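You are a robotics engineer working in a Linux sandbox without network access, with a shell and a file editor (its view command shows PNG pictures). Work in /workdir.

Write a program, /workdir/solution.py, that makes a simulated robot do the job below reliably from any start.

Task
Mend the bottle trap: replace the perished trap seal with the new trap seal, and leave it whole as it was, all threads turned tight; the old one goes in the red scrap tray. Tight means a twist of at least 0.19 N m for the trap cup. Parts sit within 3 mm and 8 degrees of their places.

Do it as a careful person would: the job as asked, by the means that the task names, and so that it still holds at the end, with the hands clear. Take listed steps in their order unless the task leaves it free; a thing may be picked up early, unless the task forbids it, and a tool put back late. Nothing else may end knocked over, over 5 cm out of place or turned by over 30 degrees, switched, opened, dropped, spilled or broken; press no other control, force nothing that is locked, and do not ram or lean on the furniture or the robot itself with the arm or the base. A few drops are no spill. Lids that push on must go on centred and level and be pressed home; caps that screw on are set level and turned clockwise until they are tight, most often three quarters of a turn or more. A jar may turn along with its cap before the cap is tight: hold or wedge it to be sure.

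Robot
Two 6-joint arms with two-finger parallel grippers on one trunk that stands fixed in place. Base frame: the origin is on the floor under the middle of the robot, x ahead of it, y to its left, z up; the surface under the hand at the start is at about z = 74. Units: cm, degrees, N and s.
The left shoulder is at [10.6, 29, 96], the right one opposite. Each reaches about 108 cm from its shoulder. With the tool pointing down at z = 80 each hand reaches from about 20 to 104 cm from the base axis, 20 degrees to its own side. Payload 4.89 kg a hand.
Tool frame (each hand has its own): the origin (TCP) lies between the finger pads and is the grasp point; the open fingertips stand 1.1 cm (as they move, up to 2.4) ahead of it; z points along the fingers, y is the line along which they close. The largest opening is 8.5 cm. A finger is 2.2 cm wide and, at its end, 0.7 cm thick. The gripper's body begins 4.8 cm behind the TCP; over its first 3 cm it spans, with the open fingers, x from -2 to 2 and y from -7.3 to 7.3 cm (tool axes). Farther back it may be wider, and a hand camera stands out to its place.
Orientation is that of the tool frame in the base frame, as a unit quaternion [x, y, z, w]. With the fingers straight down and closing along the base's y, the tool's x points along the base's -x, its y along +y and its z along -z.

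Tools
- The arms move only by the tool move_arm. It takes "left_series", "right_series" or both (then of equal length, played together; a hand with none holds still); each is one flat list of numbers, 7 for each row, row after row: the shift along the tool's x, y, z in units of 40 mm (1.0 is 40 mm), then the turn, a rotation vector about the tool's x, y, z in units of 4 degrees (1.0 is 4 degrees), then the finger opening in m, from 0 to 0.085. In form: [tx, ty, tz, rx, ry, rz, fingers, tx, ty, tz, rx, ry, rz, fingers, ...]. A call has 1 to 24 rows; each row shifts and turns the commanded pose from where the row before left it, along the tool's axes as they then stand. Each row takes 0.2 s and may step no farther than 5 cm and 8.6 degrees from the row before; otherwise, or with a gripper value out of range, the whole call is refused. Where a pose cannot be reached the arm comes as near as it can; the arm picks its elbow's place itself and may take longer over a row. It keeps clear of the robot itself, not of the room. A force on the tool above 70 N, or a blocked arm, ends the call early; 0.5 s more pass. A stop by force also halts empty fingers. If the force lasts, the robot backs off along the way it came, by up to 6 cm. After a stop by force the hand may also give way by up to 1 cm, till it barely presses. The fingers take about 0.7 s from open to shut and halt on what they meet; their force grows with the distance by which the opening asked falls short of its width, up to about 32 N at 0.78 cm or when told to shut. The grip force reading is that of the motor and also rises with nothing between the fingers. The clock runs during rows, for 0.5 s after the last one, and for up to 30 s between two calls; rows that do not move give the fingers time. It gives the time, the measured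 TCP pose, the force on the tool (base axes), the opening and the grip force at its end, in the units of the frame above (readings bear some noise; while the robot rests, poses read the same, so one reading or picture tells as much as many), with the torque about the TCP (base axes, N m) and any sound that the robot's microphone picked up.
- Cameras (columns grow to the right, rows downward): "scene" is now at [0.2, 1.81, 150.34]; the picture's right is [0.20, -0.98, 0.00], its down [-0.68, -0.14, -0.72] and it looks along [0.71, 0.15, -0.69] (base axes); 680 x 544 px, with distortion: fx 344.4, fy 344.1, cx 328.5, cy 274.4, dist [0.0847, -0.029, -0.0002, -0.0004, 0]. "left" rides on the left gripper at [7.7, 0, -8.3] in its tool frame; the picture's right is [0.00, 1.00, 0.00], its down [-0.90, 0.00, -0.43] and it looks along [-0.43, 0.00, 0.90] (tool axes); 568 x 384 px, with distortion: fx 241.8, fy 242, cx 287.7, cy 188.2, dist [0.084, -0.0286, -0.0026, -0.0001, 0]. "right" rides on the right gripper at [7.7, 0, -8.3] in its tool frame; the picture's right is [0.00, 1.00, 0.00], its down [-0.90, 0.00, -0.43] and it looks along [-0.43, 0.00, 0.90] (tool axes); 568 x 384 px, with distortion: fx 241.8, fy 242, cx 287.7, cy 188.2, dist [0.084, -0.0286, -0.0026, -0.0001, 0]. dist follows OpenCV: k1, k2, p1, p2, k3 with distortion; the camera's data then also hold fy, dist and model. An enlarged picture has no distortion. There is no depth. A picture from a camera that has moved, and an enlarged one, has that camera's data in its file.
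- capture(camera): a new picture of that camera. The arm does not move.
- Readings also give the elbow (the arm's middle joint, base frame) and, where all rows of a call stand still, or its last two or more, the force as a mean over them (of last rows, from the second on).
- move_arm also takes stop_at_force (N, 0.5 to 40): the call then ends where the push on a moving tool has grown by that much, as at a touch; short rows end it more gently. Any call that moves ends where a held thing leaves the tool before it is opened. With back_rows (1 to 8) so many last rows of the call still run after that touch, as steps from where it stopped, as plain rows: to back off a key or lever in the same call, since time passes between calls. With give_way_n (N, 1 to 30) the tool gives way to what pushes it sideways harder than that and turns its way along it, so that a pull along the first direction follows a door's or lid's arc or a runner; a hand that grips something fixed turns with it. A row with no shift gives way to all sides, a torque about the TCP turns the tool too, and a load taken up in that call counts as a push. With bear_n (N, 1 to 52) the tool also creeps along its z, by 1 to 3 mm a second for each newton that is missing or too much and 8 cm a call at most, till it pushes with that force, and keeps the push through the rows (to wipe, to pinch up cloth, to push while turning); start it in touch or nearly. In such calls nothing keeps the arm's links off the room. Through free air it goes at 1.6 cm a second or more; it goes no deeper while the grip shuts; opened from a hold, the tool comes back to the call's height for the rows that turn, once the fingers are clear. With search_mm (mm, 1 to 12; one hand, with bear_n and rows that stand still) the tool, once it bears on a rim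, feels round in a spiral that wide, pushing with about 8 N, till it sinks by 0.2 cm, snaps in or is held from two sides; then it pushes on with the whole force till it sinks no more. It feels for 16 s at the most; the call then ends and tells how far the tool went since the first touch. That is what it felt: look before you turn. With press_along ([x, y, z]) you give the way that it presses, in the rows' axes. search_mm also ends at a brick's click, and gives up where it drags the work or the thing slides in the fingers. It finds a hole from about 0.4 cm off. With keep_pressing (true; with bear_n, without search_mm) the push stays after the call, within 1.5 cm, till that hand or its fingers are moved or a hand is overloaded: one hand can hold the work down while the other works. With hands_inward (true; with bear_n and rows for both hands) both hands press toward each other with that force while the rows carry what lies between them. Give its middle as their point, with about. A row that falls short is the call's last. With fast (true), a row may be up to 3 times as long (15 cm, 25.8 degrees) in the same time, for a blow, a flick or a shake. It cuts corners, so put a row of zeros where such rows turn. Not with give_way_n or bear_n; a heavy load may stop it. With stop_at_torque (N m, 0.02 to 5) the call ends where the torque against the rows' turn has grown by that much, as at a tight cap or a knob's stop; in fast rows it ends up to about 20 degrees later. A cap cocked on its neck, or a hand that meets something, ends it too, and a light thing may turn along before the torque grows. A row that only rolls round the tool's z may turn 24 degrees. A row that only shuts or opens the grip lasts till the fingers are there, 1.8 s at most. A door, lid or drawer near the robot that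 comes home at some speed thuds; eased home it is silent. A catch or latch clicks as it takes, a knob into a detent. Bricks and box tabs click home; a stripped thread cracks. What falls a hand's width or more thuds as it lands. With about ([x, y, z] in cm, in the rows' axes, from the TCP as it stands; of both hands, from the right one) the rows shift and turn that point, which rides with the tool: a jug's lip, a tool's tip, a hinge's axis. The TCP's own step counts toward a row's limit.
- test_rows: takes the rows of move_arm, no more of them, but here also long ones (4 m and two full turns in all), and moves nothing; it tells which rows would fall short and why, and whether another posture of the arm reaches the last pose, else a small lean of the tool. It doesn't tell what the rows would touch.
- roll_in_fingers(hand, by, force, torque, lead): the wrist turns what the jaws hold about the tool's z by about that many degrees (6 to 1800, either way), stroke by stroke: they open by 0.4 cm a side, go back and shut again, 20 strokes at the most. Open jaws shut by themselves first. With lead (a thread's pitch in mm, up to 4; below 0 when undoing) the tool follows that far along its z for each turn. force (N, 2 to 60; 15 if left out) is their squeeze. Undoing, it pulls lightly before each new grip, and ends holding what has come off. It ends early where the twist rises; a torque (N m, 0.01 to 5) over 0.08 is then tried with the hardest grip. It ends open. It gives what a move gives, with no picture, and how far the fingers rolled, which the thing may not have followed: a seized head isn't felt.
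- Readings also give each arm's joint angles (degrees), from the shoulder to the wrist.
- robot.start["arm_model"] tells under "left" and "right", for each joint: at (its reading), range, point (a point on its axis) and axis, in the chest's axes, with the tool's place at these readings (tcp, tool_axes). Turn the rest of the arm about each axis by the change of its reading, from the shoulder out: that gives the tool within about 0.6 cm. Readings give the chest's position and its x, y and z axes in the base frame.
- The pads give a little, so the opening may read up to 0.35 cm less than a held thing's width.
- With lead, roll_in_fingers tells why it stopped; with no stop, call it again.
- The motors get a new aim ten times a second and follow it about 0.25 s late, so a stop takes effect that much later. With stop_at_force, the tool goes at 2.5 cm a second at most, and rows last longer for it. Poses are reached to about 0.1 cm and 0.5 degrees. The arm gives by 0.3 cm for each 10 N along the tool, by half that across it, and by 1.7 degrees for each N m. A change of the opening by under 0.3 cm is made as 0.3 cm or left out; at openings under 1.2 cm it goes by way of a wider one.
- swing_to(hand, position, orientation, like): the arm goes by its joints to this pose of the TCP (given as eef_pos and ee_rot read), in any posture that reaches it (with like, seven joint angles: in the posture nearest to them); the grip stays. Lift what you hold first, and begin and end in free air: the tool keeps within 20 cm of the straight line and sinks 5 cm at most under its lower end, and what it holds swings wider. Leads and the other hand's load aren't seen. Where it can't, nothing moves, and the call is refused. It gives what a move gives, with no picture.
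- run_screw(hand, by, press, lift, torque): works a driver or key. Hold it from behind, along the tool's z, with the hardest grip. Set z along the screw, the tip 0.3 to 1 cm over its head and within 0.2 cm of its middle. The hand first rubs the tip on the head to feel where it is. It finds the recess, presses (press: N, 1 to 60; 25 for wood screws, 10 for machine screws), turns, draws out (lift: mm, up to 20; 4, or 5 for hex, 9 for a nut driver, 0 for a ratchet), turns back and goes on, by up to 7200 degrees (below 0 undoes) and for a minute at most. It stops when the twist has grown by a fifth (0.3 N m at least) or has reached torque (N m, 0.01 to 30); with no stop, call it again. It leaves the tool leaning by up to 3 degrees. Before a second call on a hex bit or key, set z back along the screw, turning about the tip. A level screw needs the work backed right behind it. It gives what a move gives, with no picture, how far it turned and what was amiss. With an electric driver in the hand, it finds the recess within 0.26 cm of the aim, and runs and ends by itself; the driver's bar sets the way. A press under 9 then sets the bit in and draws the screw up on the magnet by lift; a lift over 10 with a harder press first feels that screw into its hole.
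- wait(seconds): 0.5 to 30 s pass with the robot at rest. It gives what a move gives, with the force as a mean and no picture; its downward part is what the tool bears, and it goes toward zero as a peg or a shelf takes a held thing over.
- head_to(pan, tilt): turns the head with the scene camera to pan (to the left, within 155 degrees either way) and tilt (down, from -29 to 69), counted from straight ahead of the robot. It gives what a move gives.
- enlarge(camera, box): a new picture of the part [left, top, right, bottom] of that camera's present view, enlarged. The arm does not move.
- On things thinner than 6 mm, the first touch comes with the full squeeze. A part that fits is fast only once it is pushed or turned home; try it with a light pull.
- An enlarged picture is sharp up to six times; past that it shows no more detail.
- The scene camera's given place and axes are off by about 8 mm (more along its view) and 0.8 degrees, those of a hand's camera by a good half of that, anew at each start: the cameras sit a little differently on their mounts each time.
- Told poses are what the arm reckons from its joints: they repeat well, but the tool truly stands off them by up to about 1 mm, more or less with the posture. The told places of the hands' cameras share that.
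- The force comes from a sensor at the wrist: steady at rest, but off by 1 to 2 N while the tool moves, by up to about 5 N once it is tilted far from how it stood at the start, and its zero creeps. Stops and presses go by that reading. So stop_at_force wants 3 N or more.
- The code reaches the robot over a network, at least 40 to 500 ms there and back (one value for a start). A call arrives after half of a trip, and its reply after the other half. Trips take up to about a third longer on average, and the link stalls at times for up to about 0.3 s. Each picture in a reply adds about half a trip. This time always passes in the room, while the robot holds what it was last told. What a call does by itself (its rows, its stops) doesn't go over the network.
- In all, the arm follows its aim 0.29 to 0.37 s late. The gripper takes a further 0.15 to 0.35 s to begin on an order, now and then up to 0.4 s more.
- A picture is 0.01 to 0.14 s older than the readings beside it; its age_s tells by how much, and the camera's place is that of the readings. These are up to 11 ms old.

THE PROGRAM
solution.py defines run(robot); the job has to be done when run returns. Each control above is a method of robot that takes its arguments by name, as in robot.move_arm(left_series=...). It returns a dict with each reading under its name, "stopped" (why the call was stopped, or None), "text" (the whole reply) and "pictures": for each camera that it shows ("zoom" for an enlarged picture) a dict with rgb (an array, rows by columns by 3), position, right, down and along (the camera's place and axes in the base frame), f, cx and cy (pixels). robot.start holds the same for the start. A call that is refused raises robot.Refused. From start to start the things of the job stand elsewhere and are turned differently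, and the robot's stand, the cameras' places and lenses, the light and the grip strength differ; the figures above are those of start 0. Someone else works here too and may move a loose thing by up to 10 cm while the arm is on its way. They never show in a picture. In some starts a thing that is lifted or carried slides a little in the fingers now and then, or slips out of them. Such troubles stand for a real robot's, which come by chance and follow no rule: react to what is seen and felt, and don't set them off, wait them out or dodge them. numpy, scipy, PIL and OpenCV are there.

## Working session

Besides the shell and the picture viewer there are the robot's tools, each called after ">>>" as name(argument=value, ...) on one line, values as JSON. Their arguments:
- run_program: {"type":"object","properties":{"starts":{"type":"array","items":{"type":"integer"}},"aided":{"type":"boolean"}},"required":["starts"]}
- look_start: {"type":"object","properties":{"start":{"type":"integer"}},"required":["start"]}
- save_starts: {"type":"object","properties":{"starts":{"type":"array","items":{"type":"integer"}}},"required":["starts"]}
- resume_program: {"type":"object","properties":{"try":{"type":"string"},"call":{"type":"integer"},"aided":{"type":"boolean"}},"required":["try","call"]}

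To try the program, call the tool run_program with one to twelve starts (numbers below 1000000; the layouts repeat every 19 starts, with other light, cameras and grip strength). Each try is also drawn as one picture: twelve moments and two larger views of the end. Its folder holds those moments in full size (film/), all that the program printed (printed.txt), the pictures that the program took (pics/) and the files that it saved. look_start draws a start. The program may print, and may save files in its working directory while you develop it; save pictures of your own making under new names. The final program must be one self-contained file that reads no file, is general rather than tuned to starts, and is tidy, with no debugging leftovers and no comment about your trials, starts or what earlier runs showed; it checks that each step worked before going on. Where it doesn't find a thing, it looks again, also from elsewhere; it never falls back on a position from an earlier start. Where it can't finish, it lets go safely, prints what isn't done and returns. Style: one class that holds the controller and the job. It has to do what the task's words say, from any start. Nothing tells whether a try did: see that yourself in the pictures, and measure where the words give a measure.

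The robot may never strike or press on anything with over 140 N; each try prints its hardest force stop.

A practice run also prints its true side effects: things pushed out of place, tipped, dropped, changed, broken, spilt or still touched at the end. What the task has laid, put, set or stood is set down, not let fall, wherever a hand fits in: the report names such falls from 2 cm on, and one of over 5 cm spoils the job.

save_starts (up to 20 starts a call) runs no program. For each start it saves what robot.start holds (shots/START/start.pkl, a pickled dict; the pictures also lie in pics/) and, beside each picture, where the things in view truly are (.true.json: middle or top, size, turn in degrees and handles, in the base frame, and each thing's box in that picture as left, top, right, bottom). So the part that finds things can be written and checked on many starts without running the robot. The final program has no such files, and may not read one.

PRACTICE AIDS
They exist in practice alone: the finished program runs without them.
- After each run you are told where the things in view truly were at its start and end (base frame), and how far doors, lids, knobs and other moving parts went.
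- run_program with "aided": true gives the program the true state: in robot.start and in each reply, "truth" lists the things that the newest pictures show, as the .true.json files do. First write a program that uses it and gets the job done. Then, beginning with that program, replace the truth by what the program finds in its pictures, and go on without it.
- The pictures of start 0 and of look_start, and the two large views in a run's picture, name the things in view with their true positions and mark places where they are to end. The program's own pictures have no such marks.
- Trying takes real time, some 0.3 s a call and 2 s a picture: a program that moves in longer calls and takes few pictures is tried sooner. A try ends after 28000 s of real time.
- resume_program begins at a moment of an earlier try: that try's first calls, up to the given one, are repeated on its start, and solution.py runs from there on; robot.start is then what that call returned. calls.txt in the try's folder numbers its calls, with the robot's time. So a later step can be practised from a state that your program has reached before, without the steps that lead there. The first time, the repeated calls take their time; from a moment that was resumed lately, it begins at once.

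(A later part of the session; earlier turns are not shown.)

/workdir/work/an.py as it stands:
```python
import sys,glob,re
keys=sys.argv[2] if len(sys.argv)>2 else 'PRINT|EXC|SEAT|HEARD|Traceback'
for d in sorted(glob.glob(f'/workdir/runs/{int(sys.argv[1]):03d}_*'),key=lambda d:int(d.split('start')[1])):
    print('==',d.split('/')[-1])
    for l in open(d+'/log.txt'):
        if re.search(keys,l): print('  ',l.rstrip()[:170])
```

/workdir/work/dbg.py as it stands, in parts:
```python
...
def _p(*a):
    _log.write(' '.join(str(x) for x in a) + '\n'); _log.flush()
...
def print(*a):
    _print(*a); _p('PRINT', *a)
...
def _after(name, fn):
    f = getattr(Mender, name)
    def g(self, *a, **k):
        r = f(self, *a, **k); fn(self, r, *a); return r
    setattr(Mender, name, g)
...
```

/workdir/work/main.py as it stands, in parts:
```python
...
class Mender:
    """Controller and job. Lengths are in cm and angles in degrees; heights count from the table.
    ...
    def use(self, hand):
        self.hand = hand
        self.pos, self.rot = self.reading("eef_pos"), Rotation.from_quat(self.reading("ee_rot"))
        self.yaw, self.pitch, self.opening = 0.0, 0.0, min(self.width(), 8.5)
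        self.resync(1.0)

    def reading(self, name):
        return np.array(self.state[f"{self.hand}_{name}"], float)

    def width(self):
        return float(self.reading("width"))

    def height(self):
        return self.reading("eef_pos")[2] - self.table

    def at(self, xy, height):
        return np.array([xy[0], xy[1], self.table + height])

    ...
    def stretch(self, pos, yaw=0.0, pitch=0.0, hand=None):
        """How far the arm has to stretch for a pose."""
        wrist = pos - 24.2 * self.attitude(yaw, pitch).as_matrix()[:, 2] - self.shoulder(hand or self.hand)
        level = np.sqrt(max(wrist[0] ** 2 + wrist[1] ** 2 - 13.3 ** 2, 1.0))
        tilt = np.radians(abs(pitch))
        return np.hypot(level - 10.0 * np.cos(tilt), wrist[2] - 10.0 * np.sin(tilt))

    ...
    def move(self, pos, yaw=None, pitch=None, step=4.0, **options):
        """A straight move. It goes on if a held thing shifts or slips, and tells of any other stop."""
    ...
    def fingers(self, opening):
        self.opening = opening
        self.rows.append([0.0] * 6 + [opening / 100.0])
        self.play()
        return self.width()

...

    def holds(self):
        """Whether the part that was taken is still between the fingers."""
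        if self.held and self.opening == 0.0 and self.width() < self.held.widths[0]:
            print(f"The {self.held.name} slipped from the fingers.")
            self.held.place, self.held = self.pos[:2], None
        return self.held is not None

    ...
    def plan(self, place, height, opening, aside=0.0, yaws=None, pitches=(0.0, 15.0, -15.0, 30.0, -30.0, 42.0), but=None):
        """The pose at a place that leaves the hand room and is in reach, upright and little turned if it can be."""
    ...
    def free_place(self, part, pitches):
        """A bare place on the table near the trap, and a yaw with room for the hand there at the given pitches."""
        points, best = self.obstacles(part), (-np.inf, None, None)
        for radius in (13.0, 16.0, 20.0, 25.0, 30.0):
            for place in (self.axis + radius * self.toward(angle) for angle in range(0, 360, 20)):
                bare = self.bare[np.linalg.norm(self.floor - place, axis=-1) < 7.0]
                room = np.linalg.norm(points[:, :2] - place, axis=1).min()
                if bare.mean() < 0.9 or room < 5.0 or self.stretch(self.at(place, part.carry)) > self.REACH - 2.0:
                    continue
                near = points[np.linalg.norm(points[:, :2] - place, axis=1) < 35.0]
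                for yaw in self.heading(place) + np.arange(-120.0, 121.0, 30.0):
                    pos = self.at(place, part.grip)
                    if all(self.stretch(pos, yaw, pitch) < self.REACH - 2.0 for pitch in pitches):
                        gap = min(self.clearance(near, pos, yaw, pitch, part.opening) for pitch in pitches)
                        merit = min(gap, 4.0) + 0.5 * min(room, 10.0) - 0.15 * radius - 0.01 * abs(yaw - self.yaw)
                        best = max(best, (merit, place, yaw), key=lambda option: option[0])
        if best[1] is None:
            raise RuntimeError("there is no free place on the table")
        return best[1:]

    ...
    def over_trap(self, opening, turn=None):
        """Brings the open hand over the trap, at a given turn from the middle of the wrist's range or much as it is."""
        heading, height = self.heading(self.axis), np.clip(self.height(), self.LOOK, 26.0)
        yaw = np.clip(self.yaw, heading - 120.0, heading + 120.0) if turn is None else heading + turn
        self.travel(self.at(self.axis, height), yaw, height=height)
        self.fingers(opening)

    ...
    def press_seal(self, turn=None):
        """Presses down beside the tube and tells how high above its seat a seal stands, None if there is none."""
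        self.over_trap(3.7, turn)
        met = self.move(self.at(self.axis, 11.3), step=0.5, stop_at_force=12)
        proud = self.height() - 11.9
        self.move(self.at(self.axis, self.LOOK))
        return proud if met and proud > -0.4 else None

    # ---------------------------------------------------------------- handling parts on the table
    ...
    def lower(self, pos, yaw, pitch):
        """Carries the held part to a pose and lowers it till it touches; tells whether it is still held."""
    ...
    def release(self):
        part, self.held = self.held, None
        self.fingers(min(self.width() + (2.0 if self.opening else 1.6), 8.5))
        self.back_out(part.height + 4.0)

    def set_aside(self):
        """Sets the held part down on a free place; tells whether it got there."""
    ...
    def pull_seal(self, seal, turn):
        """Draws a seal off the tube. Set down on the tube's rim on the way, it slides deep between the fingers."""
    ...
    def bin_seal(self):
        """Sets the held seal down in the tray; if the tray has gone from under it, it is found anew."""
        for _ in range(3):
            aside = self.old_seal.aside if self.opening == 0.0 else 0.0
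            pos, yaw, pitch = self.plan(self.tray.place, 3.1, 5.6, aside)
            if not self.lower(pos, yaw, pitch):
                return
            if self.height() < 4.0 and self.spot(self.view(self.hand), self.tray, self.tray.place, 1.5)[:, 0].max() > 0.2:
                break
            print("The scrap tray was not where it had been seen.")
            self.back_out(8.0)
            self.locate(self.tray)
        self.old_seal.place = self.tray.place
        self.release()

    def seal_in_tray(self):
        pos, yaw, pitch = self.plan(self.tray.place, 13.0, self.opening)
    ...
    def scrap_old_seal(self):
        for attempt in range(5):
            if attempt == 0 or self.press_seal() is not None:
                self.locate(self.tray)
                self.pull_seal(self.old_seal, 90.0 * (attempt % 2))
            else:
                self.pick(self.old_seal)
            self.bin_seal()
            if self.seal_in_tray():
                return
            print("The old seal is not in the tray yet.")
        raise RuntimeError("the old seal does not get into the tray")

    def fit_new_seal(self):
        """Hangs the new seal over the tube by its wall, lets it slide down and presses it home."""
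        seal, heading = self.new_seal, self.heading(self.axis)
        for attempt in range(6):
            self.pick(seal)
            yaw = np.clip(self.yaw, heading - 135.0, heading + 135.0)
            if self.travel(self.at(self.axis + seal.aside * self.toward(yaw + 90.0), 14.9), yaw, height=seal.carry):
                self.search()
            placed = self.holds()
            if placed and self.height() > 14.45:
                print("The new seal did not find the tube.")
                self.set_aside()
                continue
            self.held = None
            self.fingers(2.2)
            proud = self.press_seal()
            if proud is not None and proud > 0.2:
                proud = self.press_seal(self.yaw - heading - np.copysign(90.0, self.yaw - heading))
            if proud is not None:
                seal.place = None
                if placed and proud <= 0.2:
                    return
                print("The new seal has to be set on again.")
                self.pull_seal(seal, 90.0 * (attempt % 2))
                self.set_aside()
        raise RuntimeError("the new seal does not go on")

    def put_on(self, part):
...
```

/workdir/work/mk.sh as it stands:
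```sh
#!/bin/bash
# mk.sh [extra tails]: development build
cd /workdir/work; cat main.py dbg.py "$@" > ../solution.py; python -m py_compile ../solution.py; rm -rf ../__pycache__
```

```bash
cd /workdir; python work/an.py 45 'press_seal|search|STOP|empty|PRINT|pull_seal|lower'
```

```text
== 045_start0
    133.7 lower [63.47 14.51 78.22] 106.49 0.00 -> True h 4.21 w 5.35 ff 30.9 yaw 106
    160.6 lower [66.25 30.27 76.92] 91.49 0.00 -> True h 2.80 w 3.79 ff 31.6 yaw 91
      STOP 198.5 stopped in row 4 (left hand): the held thing left the tool; the commanded pose is now the measured o 3.6
      STOP 200.5 stopped in row 1 (left hand): the held thing left the tool; the commanded pose is now the measured o 3.6
    201.5 pull_seal old seal 0.00 -> None h 16.42 w 3.60 ff 2.2 yaw -7
    208.2 lower [81.55 -7.11 77.12] -24.54 15.00 -> True h 2.89 w 3.60 ff 2.5 yaw -25
      STOP 245.2 stopped in row 1 (left hand): it sank and bears again, or is held from two sides; the commanded pose 1.03
    245.2 search -> None h 14.21 w 1.03 ff 31.9 yaw 62
      empty 3.77 0.0
    255.6 press_seal -> None
   PRINT Stopped: the new seal is not to be seen. Not done: fit the new seal, put the sieve back, screw the cup on tight.
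== 045_start3
    135.1 lower [63.46 -5.44 78.19] 141.21 0.00 -> True h 4.21 w 5.41 ff 30.7 yaw 141
    161.3 lower [70.49 13.89 76.89] 151.95 0.00 -> True h 2.88 w 3.84 ff 30.5 yaw 152
      STOP 198.8 stopped in row 1 (right hand): the held thing left the tool; the commanded pose is now the measured  3.56
    199.7 pull_seal old seal 0.00 -> None h 16.52 w 3.61 ff 1.9 yaw 21
    206.4 lower [ 81.54 -27.14  77.09] 16.18 0.00 -> True h 2.68 w 3.61 ff 1.8 yaw 16
   PRINT The new seal was not where it had been seen.
      STOP 266.7 stopped in row 1 (right hand): it sank and bears again, or is held from two sides; the commanded pos 1.03
    266.7 search -> None h 14.24 w 1.03 ff 30.3 yaw -95
      empty 3.75 0.1
    276.9 press_seal -> None
   PRINT Stopped: the new seal is not to be seen. Not done: fit the new seal, put the sieve back, screw the cup on tight.
== 045_start4
    134.1 lower [57.52 15.01 78.16] 105.57 0.00 -> True h 4.23 w 5.27 ff 28.5 yaw 106
    160.3 lower [88.56 20.48 76.86] 114.36 0.00 -> True h 2.88 w 3.80 ff 28.2 yaw 114
      STOP 195.6 stopped in row 2 (left hand): the held thing left the tool; the commanded pose is now the measured o 3.59
    198.1 pull_seal old seal 0.00 -> None h 16.48 w 3.59 ff 2.3 yaw -11
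    204.8 lower [64.75 -5.79 77.06] -14.02 0.00 -> True h 2.68 w 3.57 ff 1.8 yaw -14
      STOP 240.5 stopped in row 1 (left hand): it sank and bears again, or is held from two sides; the commanded pose 1.05
    240.5 search -> None h 14.22 w 1.05 ff 28.4 yaw -127
      empty 3.76 0.1
    250.9 press_seal -> None
   PRINT Stopped: the new seal is not to be seen. Not done: fit the new seal, put the sieve back, screw the cup on tight.
== 045_start6
    130.0 lower [58.49 15.49 78.22] 106.28 0.00 -> True h 4.93 w 5.28 ff 28.9 yaw 106
    156.3 lower [76.3  25.77 76.92] 117.63 0.00 -> True h 2.91 w 3.80 ff 31.1 yaw 118
      STOP 191.8 stopped in row 1 (left hand): the held thing left the tool; the commanded pose is now the measured o 3.56
      STOP 194.2 stopped in row 1 (left hand): the held thing left the tool; the commanded pose is now the measured o 3.56
    195.2 pull_seal old seal 0.00 -> None h 16.51 w 3.56 ff 2.2 yaw -15
    201.9 lower [ 76.58 -17.01  77.12] -16.58 15.00 -> True h 2.87 w 3.56 ff 2.1 yaw -17
    249.5 search -> None h 14.24 w 1.00 ff 30.7 yaw -111
      empty 3.68 0.1
    260.4 press_seal -> -0.02
      STOP 290.3 stopped in row 1 (left hand): it sank and bears again, or is held from two sides; the commanded pose 3.88
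    290.3 search -> None h 12.51 w 3.88 ff 30.5 yaw 103
   PRINT The trap is mended.
== 045_start7
    140.9 lower [55.69 15.77 78.2 ] 129.25 0.00 -> True h 4.24 w 5.37 ff 26.5 yaw 129
    168.5 lower [ 43.15 -12.85  76.9 ] 141.77 0.00 -> True h 2.83 w 3.83 ff 27.0 yaw 142
      STOP 206.8 stopped in row 2 (right hand): the held thing left the tool; the commanded pose is now the measured  3.48
    209.8 pull_seal old seal 0.00 -> None h 16.46 w 3.48 ff 0.1 yaw 27
    217.0 lower [ 61.46 -27.13  77.1 ] -28.38 0.00 -> True h 2.71 w 3.48 ff 0.5 yaw -28
   PRINT The old seal is not in the tray yet.
      empty 3.68 0.1
      STOP 231.7 stopped in row 2 (right hand): the held thing left the tool; the commanded pose is now the measured  3.68
    232.7 press_seal -> 2.31
    259.3 pull_seal old seal 90.00 -> None h 16.50 w 3.60 ff 2.2 yaw 117
    269.9 lower [ 61.43 -27.11  77.1 ] -28.36 0.00 -> True h 2.71 w 3.60 ff 1.8 yaw -28
      STOP 305.8 stopped in row 1 (right hand): it sank and bears again, or is held from two sides; the commanded pos 1.04
    305.8 search -> None h 14.21 w 1.04 ff 26.8 yaw 134
      empty 3.65 0.1
    316.8 press_seal -> None
   PRINT Stopped: the new seal is not to be seen. Not done: fit the new seal, put the sieve back, screw the cup on tight.
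== 045_start8
    141.9 lower [48.5   9.58 78.26] 97.07 0.00 -> True h 4.16 w 5.32 ff 28.5 yaw 97
    169.8 lower [78.57 20.53 76.96] 83.64 0.00 -> True h 2.85 w 3.88 ff 28.3 yaw 84
      STOP 208.3 stopped in row 2 (left hand): the held thing left the tool; the commanded pose is now the measured o 3.33
    211.1 pull_seal old seal 0.00 -> None h 16.41 w 3.46 ff 2.0 yaw -13
    218.2 lower [ 66.57 -11.97  77.16] -17.27 0.00 -> True h 2.70 w 3.46 ff 2.3 yaw -17
      STOP 256.7 stopped in row 1 (left hand): it sank and bears again, or is held from two sides; the commanded pose 1.05
    256.7 search -> None h 14.22 w 1.05 ff 28.6 yaw 86
      empty 3.71 0.0
    268.3 press_seal -> -0.07
   PRINT The trap is mended.
== 045_start9
    139.9 lower [63.5  14.5  78.14] 106.51 0.00 -> True h 4.22 w 5.36 ff 27.7 yaw 107
    165.7 lower [81.31 35.73 76.84] 125.39 0.00 -> True h 2.83 w 3.80 ff 26.9 yaw 125
      STOP 201.7 stopped in row 2 (left hand): the held thing left the tool; the commanded pose is now the measured o 3.64
    204.2 pull_seal old seal 0.00 -> None h 16.50 w 3.60 ff 1.9 yaw -7
    211.7 lower [84.29  5.56 77.04] -76.08 0.00 -> True h 2.63 w 3.60 ff 2.6 yaw -76
      STOP 250.6 stopped in row 1 (left hand): it sank and bears again, or is held from two sides; the commanded pose 0.96
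    250.6 search -> None h 14.20 w 0.96 ff 27.8 yaw -3
      empty 3.69 0.0
    261.2 press_seal -> None
   PRINT Stopped: the new seal is not to be seen. Not done: fit the new seal, put the sieve back, screw the cup on tight.
== 045_start12
    141.7 lower [58.54 10.47 78.3 ] 124.64 0.00 -> True h 4.20 w 5.40 ff 37.3 yaw 125
    170.5 lower [61.32 -5.29 77.  ] 112.02 0.00 -> True h 2.89 w 3.89 ff 38.0 yaw 112
      STOP 209.7 stopped in row 2 (right hand): the held thing left the tool; the commanded pose is now the measured  3.36
    212.6 pull_seal old seal 0.00 -> None h 16.43 w 3.61 ff 1.9 yaw 26
    219.7 lower [ 76.58 -21.93  77.2 ] 35.44 0.00 -> True h 2.67 w 3.61 ff 2.1 yaw 35
    257.6 lower [51.91 -3.62 76.98] -92.05 -15.00 -> True h 2.92 w 0.67 ff 37.4 yaw -92
      STOP 295.0 stopped in row 1 (right hand): it sank and bears again, or is held from two sides; the commanded pos 1.04
    295.0 search -> None h 14.21 w 1.04 ff 37.7 yaw 131
      empty 3.72 0.1
    306.3 press_seal -> None
   PRINT Stopped: the new seal is not to be seen. Not done: fit the new seal, put the sieve back, screw the cup on tight.
== 045_start14
    139.2 lower [53.37 14.49 78.22] 103.88 0.00 -> True h 4.23 w 5.31 ff 43.1 yaw 104
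    166.9 lower [71.18 35.72 76.92] 126.19 0.00 -> True h 2.90 w 3.80 ff 43.3 yaw 126
      STOP 206.4 stopped in row 4 (left hand): the held thing left the tool; the commanded pose is now the measured o 3.56
    208.5 pull_seal old seal 0.00 -> None h 16.51 w 3.56 ff 1.5 yaw -8
    215.6 lower [71.38 -7.06 77.12] -12.54 0.00 -> True h 2.69 w 3.56 ff 1.8 yaw -13
    266.8 search -> None h 14.22 w 1.06 ff 43.5 yaw 48
      empty 3.73 0.0
    278.3 press_seal -> -0.03
   PRINT The trap is mended.
== 045_start15
    128.3 lower [53.44 10.47 78.13] 127.04 0.00 -> True h 4.53 w 5.29 ff 26.3 yaw 127
    154.1 lower [49.68 -1.84 76.83] 119.64 0.00 -> True h 2.83 w 3.85 ff 26.4 yaw 120
      STOP 190.9 stopped in row 3 (right hand): the held thing left the tool; the commanded pose is now the measured  3.6
      STOP 192.4 stopped in row 2 (right hand): the held thing left the tool; the commanded pose is now the measured  3.6
      STOP 194.2 stopped in row 1 (right hand): the held thing left the tool; the commanded pose is now the measured  3.56
    195.1 pull_seal old seal 0.00 -> None h 16.52 w 3.56 ff 1.9 yaw 27
    201.7 lower [ 71.63 -22.19  77.03] 20.61 0.00 -> True h 2.72 w 3.56 ff 2.3 yaw 21
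      STOP 237.4 stopped in row 1 (right hand): it sank and bears again, or is held from two sides; the commanded pos 1.01
    237.4 search -> None h 14.27 w 1.01 ff 26.6 yaw -100
      empty 3.71 0.0
    247.6 press_seal -> None
   PRINT Stopped: the new seal is not to be seen. Not done: fit the new seal, put the sieve back, screw the cup on tight.
== 045_start17
    134.9 lower [53.51 14.46 78.22] 103.91 0.00 -> True h 4.15 w 5.36 ff 31.7 yaw 104
    162.1 lower [76.55 33.79 76.92] 94.15 0.00 -> True h 2.86 w 3.80 ff 31.8 yaw 94
      STOP 199.9 stopped in row 3 (left hand): the held thing left the tool; the commanded pose is now the measured o 3.6
    202.1 pull_seal old seal 0.00 -> None h 16.53 w 3.56 ff 2.1 yaw -8
    208.7 lower [71.49  2.96 77.12] 24.24 0.00 -> True h 2.70 w 3.56 ff 1.9 yaw 24
      STOP 247.0 stopped in row 1 (left hand): it sank and bears again, or is held from two sides; the commanded pose 1.04
    247.0 search -> None h 14.24 w 1.04 ff 32.0 yaw -16
      empty 3.76 0.1
    257.9 press_seal -> None
   PRINT Stopped: the new seal is not to be seen. Not done: fit the new seal, put the sieve back, screw the cup on tight.
== 045_start18
    146.2 lower [58.48  9.56 78.18] 100.73 0.00 -> True h 4.65 w 5.28 ff 37.5 yaw 101
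    174.9 lower [88.55 20.5  76.88] 114.38 0.00 -> True h 2.91 w 3.85 ff 36.3 yaw 114
    217.6 pull_seal old seal 0.00 -> None h 16.45 w 3.60 ff 1.7 yaw -11
    224.8 lower [ 76.58 -12.06  77.08] -13.84 0.00 -> True h 2.69 w 3.60 ff 2.2 yaw -14
      STOP 269.3 stopped in row 1 (left hand): it sank and bears again, or is held from two sides; the commanded pose 1.01
    269.3 search -> None h 14.25 w 1.01 ff 36.5 yaw -125
      empty 3.67 0.1
    280.9 press_seal -> None
   PRINT Stopped: the new seal is not to be seen. Not done: fit the new seal, put the sieve back, screw the cup on tight.
```

```bash
cd /workdir; ls runs/045_start0; grep -n "" runs/045_start0/calls.txt | awk -F: '{print}' | sed -n 1,3p | cut -c1-300; grep -E " (24[0-9]|25[0-9])\.[0-9]" runs/045_start0/calls.txt | cut -c1-400
```

```text
calls.txt
film
film.png
log.txt
pics
printed.txt
solution.py
1:1 0.1 s capture
2:2 3.1 s move_arm
3:3 6.7 s move_arm
124 245.2 s move_arm
125 246.4 s move_arm
126 248.4 s move_arm
127 249.8 s move_arm
128 254.2 s move_arm
129 255.6 s move_arm
130 258.8 s move_arm
```

```bash
cd /workdir; grep find_trap runs/045_start0/log.txt; cat work/h1.py | head -40; grep -n "def press" -A14 work/p1.py | head -60
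```

```text
  57.9 find_trap -> None left axis [78.51 19.99] table 74.02 clutter 1687 pipe [ 6.6  -9.42] tray [81.67 -7.25] seal [78.58 30.92]


def run(robot):
    m = Mender(robot)
    def truth(name):
        for t in robot.capture(camera=m.hand)['truth']:
            if name in t['name'] and 'centre' in t: return t
    def show(part, tag):
        m.travel(m.at(part.place, 20), m.heading(part.place)); m.fingers(8.5)
        t = truth(part.name); _p('STATE', tag, part.name, t)
        p = np.array(t['centre'][:2]); _p('   before sight', p)
        m.sight(part, p); part.place = p
        for yaw in (m.heading(p) + 30,):
            m.travel(m.at(p + 7.7 * m.toward(yaw), 20), yaw); robot.capture(camera=m.hand)
        return t
    try:
        m.find_trap(); m.take_off(m.cup); m.take_off(m.sieve)
        for part in (m.cup, m.sieve):
            show(part, 'upright')
            yaw = None
            for k in range(4):
                yaws = None if k % 2 == 0 else [m.last_yaw]
                ok = m.grip(part, *m.plan(part.place, part.grip, part.opening, 0, yaws, (0.0,), but=part))
                _p('WIDTH', k, m.width())
                if not ok: break
                m.tip_over(k % 2 == 1, 1); m.last_yaw = m.yaw
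                show(part, 'after %d' % (k + 1))
    except Exception:
        _p(_tb.format_exc())
```

```bash
cd /workdir; cat > work/h2.py <<'EOF'


def run(robot):
    m = Mender(robot)
    m.shoulder = lambda hand: np.array([-0.02, 0.01, 96.0]) + np.array([10.6, 29, 0])
    m.table, m.axis = 74.02, np.array([78.51, 19.99])
    m.use('left'); m.opening = 0.0
    try:
        _p('start', m.height(), m.yaw, m.reading('force'))
        m.fingers(2.2)
        _p('open', m.height(), m.reading('force'))
        m.over_trap(3.7)
        _p('over', m.height(), m.reading('force'), m.reading('eef_pos'))
        for k in range(3):
            met = m.move(m.at(m.axis, 11.3), step=0.5, stop_at_force=12)
            _p('down', met, m.height(), m.reading('force'), m.width(), m.state['text'][:300])
            m.move(m.at(m.axis, 15))
    except Exception:
        _p(_tb.format_exc())
EOF
work/mk.sh h2.py
```

```text
(no output)
```

>>> resume_program(try="045_start0", call=124, aided=true)

```text
start 0: the program ran to its end; ended at 264 s after 9 calls; force stops 0; side effects: none; picture: runs/046_start0/film.png
truly, at the start (base frame, cm): new trap seal middle [79.0, 31.2, 74.4], turned 6.0 degrees; trap cup middle [78.5, 20.0, 84.7], turned -90.0 degrees; red scrap tray top [81.5, -7.0, 74.4], turned -90.0 degrees
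truly, at the end (base frame, cm): new trap seal middle [78.6, 20.0, 83.2], turned 0.0 degrees; hair sieve middle [66.3, 30.3, 75.9], turned -105.0 degrees; trap cup middle [63.5, 14.4, 77.3], turned -68.0 degrees; perished trap seal middle [81.9, -7.2, 74.8], turned -102.0 degrees; red scrap tray top [81.5, -7.0, 74.4], turned -90.0 degrees; leaflet middle [105.2, 11.5, 87.3], turned -76.0 degrees; scrap tray middle [81.5, -7.0, 75.2], turned -90.0 degrees
```

```bash
cd /workdir; cat runs/046_start0/log.txt | cut -c1-500
```

```text
start 14.210000000000008 61.337774870739736 [-0.9  0.1  0.7]
open 14.210000000000008 [-0.4 -0.2  0. ]
   empty 3.77 0.2
over 20.010000000000005 [-0.3  0.1 -0.1] [78.51 20.01 94.03]
down None 11.820000000000007 [-0.6  1.5 10.1] 3.77 t: 255.2
left_eef_pos: [78.54, 20.01, 85.84]
left_ee_rot: [-0.511, 0.86, -0.001, 0.002]
left_force: [-0.6, 1.5, 10.1]
left_torque: [0.01, 0.04, 0.0]
left_width: 3.77
left_finger_force: 1.6
left_joint angles: [6.7, 43.3, 0.0, 72.2, 115.8, 90.1, 68.1]
left_elbow: [34.89, 37.91, 126.89]
right_eef_pos: 
down stopped in row 8 (left hand): the force on the tool changed by as much as was asked; the commanded pose now lies on the row's line, as far along as the tool got 11.870000000000005 [-0.9  0.5  1.7] 3.72 t: 259.1
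left_eef_pos: [78.52, 20.0, 85.89]
left_ee_rot: [-0.51, 0.86, 0.001, 0.001]
left_force: [-0.9, 0.5, 1.7]
left_torque: [-0.01, -0.02, 0.01]
left_width: 3.72
left_finger_force: 0.0
left_joint angles: [6.7, 43.4, 0.0, 72.0, 115.4, 90.1, 68.1]
left_elbow: [34.89, 37.89, 126.92]
right_eef_pos: [
down stopped in row 8 (left hand): the force on the tool changed by as much as was asked; the commanded pose now lies on the row's line, as far along as the tool got 11.88000000000001 [-0.7  0.2  1.5] 3.72 t: 262.7
left_eef_pos: [78.53, 20.0, 85.9]
left_ee_rot: [-0.51, 0.86, 0.0, -0.001]
left_force: [-0.7, 0.2, 1.5]
left_torque: [0.02, -0.02, 0.02]
left_width: 3.72
left_finger_force: 0.0
left_joint angles: [6.7, 43.4, 0.0, 71.8, 115.1, 89.9, 68.0]
left_elbow: [34.9, 37.92, 126.89]
right_eef_pos: [41.9
```

```bash
cd /workdir/work; python - <<'EOF'
s=open('main.py').read()
def rep(a,b):
    global s
    assert s.count(a)==1,(s.count(a),a)
    s=s.replace(a,b)
rep('''        met = self.move(self.at(self.axis, 11.3), step=0.5, stop_at_force=12)
        proud = self.height() - 11.9
        self.move(self.at(self.axis, self.LOOK))
        return proud if met and proud > -0.4 else None
''','''        self.move(self.at(self.axis, 10.6), step=0.5, stop_at_force=12)
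        proud = self.height() - 11.9
        self.move(self.at(self.axis, self.LOOK))
        return proud if proud > -0.35 else None
''')
rep('''    def holds(self):
        """Whether the part that was taken is still between the fingers."""
        if self.held and self.opening == 0.0 and self.width() < self.held.widths[0]:
            print(f"The {self.held.name} slipped from the fingers.")
''','''    def empty(self):
        """Shut fingers tell by their width that they are empty, those that press lightly on a seal by their force."""
        if self.opening == 0.0:
            return self.width() < self.held.widths[0]
        for _ in range(3):
            if self.reading("finger_force") > 1.0:
                return False
            self.fingers(self.opening)
        return True

    def holds(self):
        """Whether the part that was taken is still between the fingers."""
        if self.held and self.empty():
            print(f"The {self.held.name} slipped from the fingers.")
''')
rep('''        """Sets the held seal down in the tray; if the tray has gone from under it, it is found anew."""
        for _ in range(3):
            aside = self.old_seal.aside if self.opening == 0.0 else 0.0
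            pos, yaw, pitch = self.plan(self.tray.place, 3.1, 5.6, aside)
            if not self.lower(pos, yaw, pitch):
                return
''','''        """Sets the held seal down in the tray, unless it slips; if the tray has gone from under it, it is found anew."""
        for _ in range(3):
            aside = self.old_seal.aside if self.opening == 0.0 else 0.0
            if not (self.holds() and self.lower(*self.plan(self.tray.place, 3.1, 5.6, aside))):
                return False
''')
rep('''        self.old_seal.place = self.tray.place
        self.release()
''','''        self.old_seal.place = self.tray.place
        self.release()
        return True
''')
rep('''            self.bin_seal()
            if self.seal_in_tray():
                return
''','''            if self.bin_seal() and self.seal_in_tray():
                return
''')
rep('''                self.pull_seal(seal, 90.0 * (attempt % 2))
                self.set_aside()
''','''                self.pull_seal(seal, 90.0 * (attempt % 2))
                if self.holds():
                    self.set_aside()
''')
rep('''merit = min(gap, 4.0) + 0.5 * min(room, 10.0) - 0.15 * radius - 0.01 * abs(yaw - self.yaw)
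''','''merit = min(gap, 4.0) + 0.5 * min(room, 10.0) - 0.15 * radius - 0.01 * abs(yaw - self.yaw)
                        merit -= 0.2 * max(self.stretch(pos) - self.REACH + 18.0, 0.0)
''')
open('main.py','w').write(s)
EOF
./mk.sh
```

```text
(no output)
```

>>> run_program(starts=[100,101,102,103,104,105,106,107,108,109,110,111], aided=true)

```text
start 100: the program ran to its end; ended at 474 s after 208 calls; force stops 0; side effects: none; picture: runs/047_start100/film.png
truly, at the start (base frame, cm): new trap seal middle [72.7, -1.3, 74.4], turned 137.0 degrees; trap cup middle [63.5, 10.0, 84.7], turned -90.0 degrees; red scrap tray top [66.5, -17.0, 74.4], turned -90.0 degrees; scrap tray middle [66.5, -17.0, 75.2], turned -90.0 degrees
truly, at the end (base frame, cm): trap cup middle [63.5, 10.0, 84.8], turned -84.0 degrees; perished trap seal middle [66.5, -17.0, 74.8], turned -95.0 degrees; red scrap tray top [66.5, -17.0, 74.4], turned -90.0 degrees; leaflet middle [93.5, 18.0, 87.3], turned -94.0 degrees; scrap tray middle [66.5, -17.0, 75.2], turned -90.0 degrees
The trap is mended.

start 101: the program ran to its end; ended at 523 s after 215 calls; force stops 0; side effects: none; picture: runs/047_start101/film.png
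truly, at the start (base frame, cm): new trap seal middle [62.8, 3.8, 74.4], turned -92.0 degrees; trap cup middle [73.5, 10.0, 84.7], turned -90.0 degrees; red scrap tray top [76.5, -17.0, 74.4], turned -90.0 degrees; scrap tray middle [76.5, -17.0, 75.2], turned -90.0 degrees
truly, at the end (base frame, cm): trap cup middle [73.5, 10.0, 84.8], turned -110.0 degrees; perished trap seal middle [76.7, -17.1, 74.8], turned -92.0 degrees; red scrap tray top [76.5, -17.0, 74.4], turned -90.0 degrees; leaflet middle [107.3, 10.5, 87.3], turned -83.0 degrees; scrap tray middle [76.5, -17.0, 75.2], turned -90.0 degrees
The cup slipped from the fingers.
The trap is mended.

start 102: the program ran to its end; ended at 471 s after 236 calls; force stops 0; side effects: none; picture: runs/047_start102/film.png
truly, at the start (base frame, cm): new trap seal middle [48.5, -1.4, 74.4], turned 109.0 degrees; trap cup middle [58.5, 0.0, 84.7], turned -90.0 degrees; red scrap tray top [61.5, -27.0, 74.4], turned -90.0 degrees; scrap tray middle [61.5, -27.0, 75.2], turned -90.0 degrees; leaflet middle [81.4, -13.5, 87.3], turned -96.0 degrees
truly, at the end (base frame, cm): new trap seal middle [58.5, 0.1, 83.2], turned 119.0 degrees; trap cup middle [58.5, 0.0, 84.8], turned -70.0 degrees; perished trap seal middle [61.6, -27.1, 74.8], turned -82.0 degrees; red scrap tray top [61.5, -27.0, 74.4], turned -90.0 degrees; leaflet middle [81.4, -13.5, 87.3], turned -96.0 degrees; scrap tray middle [61.5, -27.0, 75.2], turned -90.0 degrees
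The cup slipped from the fingers.
The sieve was not where it had been seen.
The trap is mended.

start 103: the program ran to its end; ended at 418 s after 208 calls; force stops 0; side effects: none; picture: runs/047_start103/film.png
truly, at the start (base frame, cm): new trap seal middle [59.8, 27.0, 74.4], turned -28.0 degrees; trap cup middle [63.5, 15.0, 84.7], turned -90.0 degrees; red scrap tray top [66.5, -12.0, 74.4], turned -90.0 degrees; scrap tray middle [66.5, -12.0, 75.2], turned -90.0 degrees
truly, at the end (base frame, cm): trap cup middle [63.5, 15.0, 84.8], turned -62.0 degrees; perished trap seal middle [66.5, -12.0, 74.8], turned -92.0 degrees; red scrap tray top [66.5, -12.0, 74.4], turned -90.0 degrees; scrap tray middle [66.5, -12.0, 75.2], turned -90.0 degrees; leaflet middle [96.9, 27.1, 87.3], turned -92.0 degrees
The trap is mended.

start 104: the program ran to its end; ended at 467 s after 208 calls; force stops 0; side effects: none; picture: runs/047_start104/film.png
truly, at the start (base frame, cm): new trap seal middle [87.3, 23.6, 74.4], turned 39.0 degrees; trap cup middle [78.5, 20.0, 84.7], turned -90.0 degrees; red scrap tray top [84.2, 5.7, 74.4], turned 41.0 degrees
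truly, at the end (base frame, cm): trap cup middle [78.5, 20.0, 84.8], turned -59.0 degrees; perished trap seal middle [84.3, 5.6, 74.8], turned -151.0 degrees; red scrap tray top [84.2, 5.7, 74.4], turned 41.0 degrees; scrap tray middle [84.2, 5.7, 75.2], turned 41.0 degrees; leaflet middle [107.7, 17.9, 87.3], turned -101.0 degrees
The trap is mended.

start 105: the program ran to its end; ended at 469 s after 225 calls; force stops 0; side effects: none; picture: runs/047_start105/film.png
truly, at the start (base frame, cm): new trap seal middle [52.9, -8.2, 74.4], turned -108.0 degrees; trap cup middle [58.5, 5.0, 84.7], turned -90.0 degrees; red scrap tray top [61.5, -22.0, 74.4], turned -90.0 degrees; leaflet middle [78.9, 13.1, 87.3], turned -99.0 degrees; scrap tray middle [61.5, -22.0, 75.2], turned -90.0 degrees
truly, at the end (base frame, cm): new trap seal middle [58.4, 5.0, 83.2], turned -98.0 degrees; trap cup middle [58.5, 5.0, 84.8], turned -83.0 degrees; perished trap seal middle [61.6, -22.2, 74.8], turned -102.0 degrees; red scrap tray top [61.5, -22.0, 74.4], turned -90.0 degrees; leaflet middle [78.9, 13.1, 87.3], turned -99.0 degrees; scrap tray middle [61.5, -22.0, 75.2], turned -90.0 degrees
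The cup slipped from the fingers.
The trap is mended.

start 106: the program ran to its end; ended at 484 s after 231 calls; force stops 0; side effects: none; picture: runs/047_start106/film.png
truly, at the start (base frame, cm): new trap seal middle [55.6, -12.9, 74.4], turned 86.0 degrees; trap cup middle [63.5, 0.0, 84.7], turned -90.0 degrees; red scrap tray top [66.5, -27.0, 74.4], turned -90.0 degrees; scrap tray middle [66.5, -27.0, 75.2], turned -90.0 degrees
truly, at the end (base frame, cm): new trap seal middle [63.5, 0.1, 83.2], turned 86.0 degrees; trap cup middle [63.5, 0.0, 84.8], turned -73.0 degrees; perished trap seal middle [66.6, -27.2, 74.8], turned -77.0 degrees; red scrap tray top [66.5, -27.0, 74.4], turned -90.0 degrees; leaflet middle [84.4, -2.9, 87.3], turned -90.0 degrees; scrap tray middle [66.5, -27.0, 75.2], turned -90.0 degrees
The new seal was not where it had been seen.
The trap is mended.

start 107: the program ran to its end; ended at 424 s after 214 calls; force stops 0; side effects: none; picture: runs/047_start107/film.png
truly, at the start (base frame, cm): new trap seal middle [84.2, 4.2, 74.4], turned -89.0 degrees; trap cup middle [73.5, 5.0, 84.7], turned -90.0 degrees; red scrap tray top [76.5, -22.0, 74.4], turned -90.0 degrees; scrap tray middle [76.5, -22.0, 75.2], turned -90.0 degrees
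truly, at the end (base frame, cm): new trap seal middle [73.5, 5.0, 83.2], turned -90.0 degrees; trap cup middle [73.5, 5.0, 84.7], turned -63.0 degrees; perished trap seal middle [76.7, -21.9, 74.8], turned -86.0 degrees; red scrap tray top [76.5, -22.0, 74.4], turned -90.0 degrees; leaflet middle [106.7, 10.4, 87.3], turned -90.0 degrees; scrap tray middle [76.5, -22.0, 75.2], turned -90.0 degrees
The trap is mended.

start 108: the program ran to its end; ended at 472 s after 229 calls; force stops 0; side effects: none; picture: runs/047_start108/film.png
truly, at the start (base frame, cm): new trap seal middle [63.3, -6.3, 74.4], turned 149.0 degrees; trap cup middle [73.5, 5.0, 84.7], turned -90.0 degrees; red scrap tray top [76.5, -22.0, 74.4], turned -90.0 degrees
truly, at the end (base frame, cm): new trap seal middle [73.5, 5.0, 83.2], turned 150.0 degrees; trap cup middle [73.5, 5.0, 84.7], turned -89.0 degrees; perished trap seal middle [76.6, -21.9, 74.8], turned -74.0 degrees; red scrap tray top [76.5, -22.0, 74.4], turned -90.0 degrees; leaflet middle [99.9, -1.1, 87.3], turned -77.0 degrees; scrap tray middle [76.5, -22.0, 75.2], turned -90.0 degrees
The new seal was not where it had been seen.
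The trap is mended.

start 109: the program ran to its end; ended at 563 s after 290 calls; force stops 0; side effects: none; picture: runs/047_start109/film.png
truly, at the start (base frame, cm): new trap seal middle [82.8, 14.3, 74.4], turned 136.0 degrees; trap cup middle [68.5, 20.0, 84.7], turned -90.0 degrees; red scrap tray top [71.5, -7.0, 74.4], turned -90.0 degrees; scrap tray middle [71.5, -7.0, 75.2], turned -90.0 degrees
truly, at the end (base frame, cm): trap cup middle [68.5, 20.0, 84.8], turned 31.0 degrees; perished trap seal middle [71.4, -7.1, 74.8], turned -92.0 degrees; red scrap tray top [71.5, -7.0, 74.4], turned -90.0 degrees; leaflet middle [100.7, 17.6, 87.3], turned -94.0 degrees; scrap tray middle [71.5, -7.0, 75.2], turned -90.0 degrees
The sieve was not where it had been seen.
The cup slipped from the fingers.
The cup is not the right way up.
The trap is mended.

start 110: the program ran to its end; ended at 474 s after 218 calls; force stops 0; side effects: none; picture: runs/047_start110/film.png
truly, at the start (base frame, cm): new trap seal middle [64.0, -8.1, 74.4], turned -121.0 degrees; trap cup middle [68.5, 5.0, 84.7], turned -90.0 degrees; red scrap tray top [71.5, -22.0, 74.4], turned -90.0 degrees; scrap tray middle [71.5, -22.0, 75.2], turned -90.0 degrees
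truly, at the end (base frame, cm): new trap seal middle [68.5, 5.0, 83.2], turned -120.0 degrees; trap cup middle [68.5, 5.0, 84.8], turned 143.0 degrees; perished trap seal middle [71.6, -21.9, 74.8], turned -92.0 degrees; red scrap tray top [71.5, -22.0, 74.4], turned -90.0 degrees; leaflet middle [97.4, 11.1, 87.3], turned -85.0 degrees; scrap tray middle [71.5, -22.0, 75.2], turned -90.0 degrees
The trap is mended.

start 111: the program ran to its end; ended at 521 s after 227 calls; force stops 0; side effects: none; picture: runs/047_start111/film.png
truly, at the start (base frame, cm): new trap seal middle [52.5, 6.8, 74.4], turned -164.0 degrees; trap cup middle [63.5, 5.0, 84.7], turned -90.0 degrees; red scrap tray top [66.5, -22.0, 74.4], turned -90.0 degrees; scrap tray middle [66.5, -22.0, 75.2], turned -90.0 degrees
truly, at the end (base frame, cm): new trap seal middle [63.6, 5.0, 83.2], turned -168.0 degrees; trap cup middle [63.5, 5.0, 84.8], turned -60.0 degrees; perished trap seal middle [66.4, -22.2, 74.8], turned -96.0 degrees; red scrap tray top [66.5, -22.0, 74.4], turned -90.0 degrees; leaflet middle [93.8, -2.8, 87.3], turned -105.0 degrees; scrap tray middle [66.5, -22.0, 75.2], turned -90.0 degrees
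The sieve was not where it had been seen.
The trap is mended.
```

```bash
cd /workdir; python work/an.py 47 'press_seal|SEAT|HEARD|PRINT|tighten|probe|torque stop' | awk '/probe/{printf "%s ", $4; next} {print}' | cut -c1-220
```

```text
== 047_start100
14.02 13.48 11.78     279.7 press_seal -> -0.00
      SEAT new seal [-0.02 -0.04  9.2 ] tilt 0
13.50       SEAT sieve [-0.02 -0.14 11.5 ] tilt 0
14.95       torque stop 456.6 [ 0.04 -0.01 -0.22] [ 0.1 -0.3  1.9]
14.05     469.8 tighten -> True
      SEAT cup [-0.02 -0.04 10.8 ] tilt 0
   PRINT The trap is mended.
== 047_start101
14.06       HEARD 150.7 ['heard: thud']
   PRINT The cup slipped from the fingers.
13.48 11.79     301.2 press_seal -> -0.04
      SEAT new seal [ 0.01 -0.06  9.2 ] tilt 0
13.47       SEAT sieve [-0.09 -0.16 11.5 ] tilt 0
14.92       torque stop 501.9 [ 0.04  0.   -0.25] [ 0.1 -0.1 -0.6]
14.03     518.6 tighten -> True
      SEAT cup [ 0.01 -0.06 10.8 ] tilt 0
   PRINT The trap is mended.
== 047_start102
14.10    PRINT The cup slipped from the fingers.
13.47 11.76     256.1 press_seal -> -0.05
      SEAT new seal [0.01 0.05 9.2 ] tilt 0
   PRINT The sieve was not where it had been seen.
13.46       SEAT sieve [ 0.01 -0.15 11.5 ] tilt 0
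14.94       torque stop 398.6 [-0.06  0.04 -0.02] [ 0.4  0.1 -0.1]
      torque stop 430.2 [ 0.08  0.17 -0.03] [ 1.  -0.8 -0.1]
      torque stop 445.9 [ 0.02  0.12 -0.02] [0.6 0.3 0.2]
      torque stop 453.6 [-0.01  0.14 -0.21] [0.7 0.2 0. ]
14.03     468.4 tighten -> True
      SEAT cup [ 0.01 -0.05 10.8 ] tilt 0
   PRINT The trap is mended.
== 047_start103
13.95 13.49 11.77     243.8 press_seal -> -0.02
      SEAT new seal [0.04 0.05 9.2 ] tilt 0
13.48       SEAT sieve [-0.06  0.05 11.5 ] tilt 0
14.91       torque stop 405.7 [ 0.26 -0.04 -0.22] [-0.3 -1.9  1.6]
14.05     415.6 tighten -> True
      SEAT cup [ 0.04 -0.05 10.8 ] tilt 0
   PRINT The trap is mended.
== 047_start104
13.96 13.49 11.79     274.6 press_seal -> -0.02
      SEAT new seal [0.02 0.08 9.2 ] tilt 0
13.48       SEAT sieve [-0.08  0.08 11.5 ] tilt 0
14.92       torque stop 451.3 [-0.05 -0.03 -0.19] [0.2 0.3 1.1]
14.06     464.0 tighten -> True
      SEAT cup [ 0.02  0.08 10.8 ] tilt 0
   PRINT The trap is mended.
== 047_start105
14.00 13.50 11.78     255.8 press_seal -> 0.02
      SEAT new seal [-0.01 -0.02  9.2 ] tilt 0
13.50       SEAT sieve [-0.11 -0.12 11.5 ] tilt 0
   PRINT The cup slipped from the fingers.
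13.50 14.94       torque stop 436.3 [ 0.   -0.13 -0.05] [-0.4  0.3 -0.3]
      torque stop 455.8 [ 0.09 -0.06 -0.27] [-1.3  1.1 -0.9]
14.06     466.0 tighten -> True
      SEAT cup [-0.01 -0.02 10.8 ] tilt 0
   PRINT The trap is mended.
== 047_start106
14.03 13.46 11.79    PRINT The new seal was not where it had been seen.
    297.6 press_seal -> -0.04
      SEAT new seal [0.  0.2 9.2] tilt 0
13.47       SEAT sieve [ 0.  -0.  11.5] tilt 0
14.93       torque stop 410.2 [-0.08 -0.06 -0.01] [-0.5  0.8 -0.3]
      torque stop 411.4 [ 0.02 -0.05 -0.02] [ 0.1  0.  -0.3]
      torque stop 413.0 [-0.01 -0.01  0.  ] [0.  0.1 0.4]
      torque stop 467.3 [-0.04 -0.02 -0.19] [0.2 0.6 0.4]
14.04     480.8 tighten -> True
      SEAT cup [ 0.   0.1 10.8] tilt 0
   PRINT The trap is mended.
== 047_start107
14.03 13.47 11.79     253.8 press_seal -> -0.03
      SEAT new seal [-0.04  0.1   9.2 ] tilt 0
13.46       SEAT sieve [-0.04  0.   11.5 ] tilt 0
14.93       torque stop 342.4 [ 0.08  0.01 -0.05] [-0.1 -1.2 -0.9]
      torque stop 409.0 [ 0.05  0.09 -0.06] [ 0.5 -0.2 -0.8]
      torque stop 410.5 [ 0.04  0.03 -0.04] [ 0.6 -0.4 -0.4]
14.04     421.1 tighten -> True
      SEAT cup [-0.04  0.   10.7 ] tilt 0
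   PRINT The trap is mended.
== 047_start108
14.03 13.46 11.80    PRINT The new seal was not where it had been seen.
    278.5 press_seal -> 0.00
      SEAT new seal [0.   0.13 9.2 ] tilt 0
13.47       SEAT sieve [ 0.   -0.07 11.5 ] tilt 0
14.92       torque stop 396.1 [ 0.04  0.07 -0.03] [ 0.8 -0.3 -0.3]
      torque stop 428.4 [-0.04  0.04 -0.03] [ 1.   0.4 -0.4]
      torque stop 432.2 [-0.03 -0.03 -0.04] [-0.2 -0.3 -0.5]
      torque stop 434.5 [-0.01  0.03 -0.04] [0.3 0.  0.3]
      torque stop 449.8 [-0.04  0.   -0.04] [ 0.2  0.3 -0.2]
      torque stop 456.3 [-0.02 -0.11 -0.22] [-0.2  0.1  0.3]
14.02     468.8 tighten -> True
      SEAT cup [ 0.    0.03 10.7 ] tilt 0
   PRINT The trap is mended.
== 047_start109
14.06 13.47 11.77     249.2 press_seal -> -0.02
      SEAT new seal [-0.02  0.    9.2 ] tilt 0
   PRINT The sieve was not where it had been seen.
13.46       SEAT sieve [-0.02 -0.1  11.5 ] tilt 0
      HEARD 336.6 ['heard: thud']
   PRINT The cup slipped from the fingers.
13.48    PRINT The cup is not the right way up.
14.94       torque stop 547.9 [ 0.04  0.04 -0.22] [0.6 0.4 0.8]
14.04     559.8 tighten -> True
      SEAT cup [-0.02  0.   10.8 ] tilt 0
   PRINT The trap is mended.
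== 047_start110
14.04 13.44 11.76     294.2 press_seal -> -0.04
      SEAT new seal [-0.01 -0.06  9.2 ] tilt 0
13.44       SEAT sieve [ 0.09 -0.06 11.5 ] tilt 0
14.91       torque stop 460.2 [-0.15 -0.05 -0.22] [-0.9  0.3  0.3]
14.02     471.4 tighten -> True
      SEAT cup [-0.01 -0.06 10.8 ] tilt 0
   PRINT The trap is mended.
== 047_start111
14.00 13.48 11.78     294.2 press_seal -> -0.02
      SEAT new seal [0.07 0.08 9.2 ] tilt 0
   PRINT The sieve was not where it had been seen.
13.50       SEAT sieve [-0.03  0.08 11.5 ] tilt 0
14.95       torque stop 446.0 [-0.05  0.04 -0.03] [ 0.2  0.3 -0.4]
      torque stop 448.4 [-0.07  0.02 -0.03] [ 0.   0.3 -0.2]
      torque stop 480.8 [-0.08  0.07 -0.03] [ 0.4  0.5 -0.4]
      torque stop 504.5 [-0.1   0.02 -0.3 ] [0.5 1.1 0.4]
14.04     517.4 tighten -> True
      SEAT cup [-0.03  0.08 10.8 ] tilt 0
   PRINT The trap is mended.
```

View /workdir/runs/047_start109/film.png

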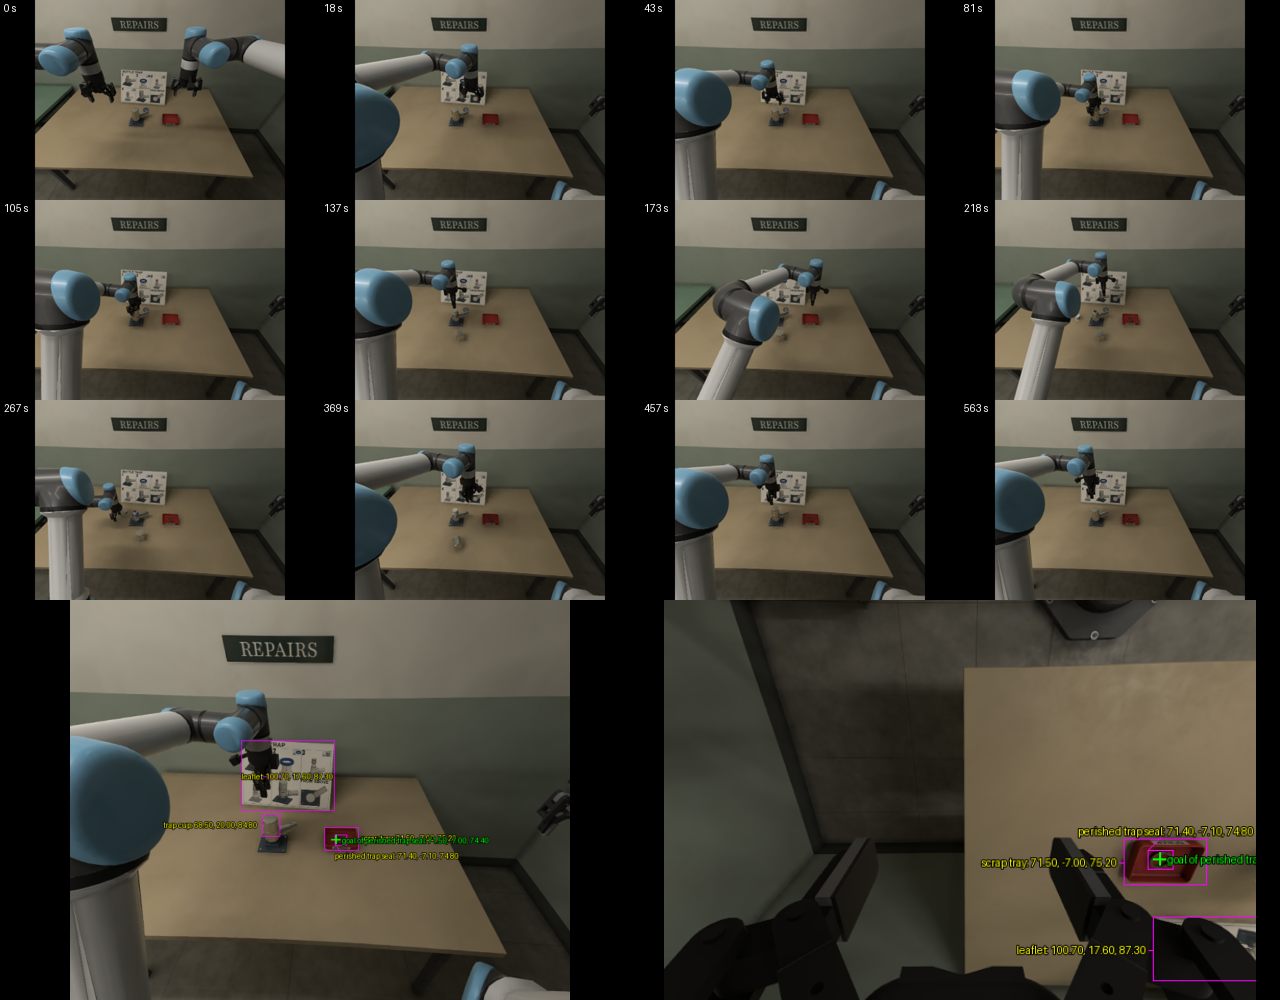

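```bash
cd /workdir/work; cat >> dbg.py <<'EOF'
_fingers = Mender.fingers
def _fingers2(self, o):
    if o == 6.8: self._twist = self.reading('torque')[2]
    return _fingers(self, o)
Mender.fingers = _fingers2
_after('tighten', lambda s, r: _p('   TWIST %.2f' % s._twist))
EOF
./mk.sh
```

```text
(no output)
```

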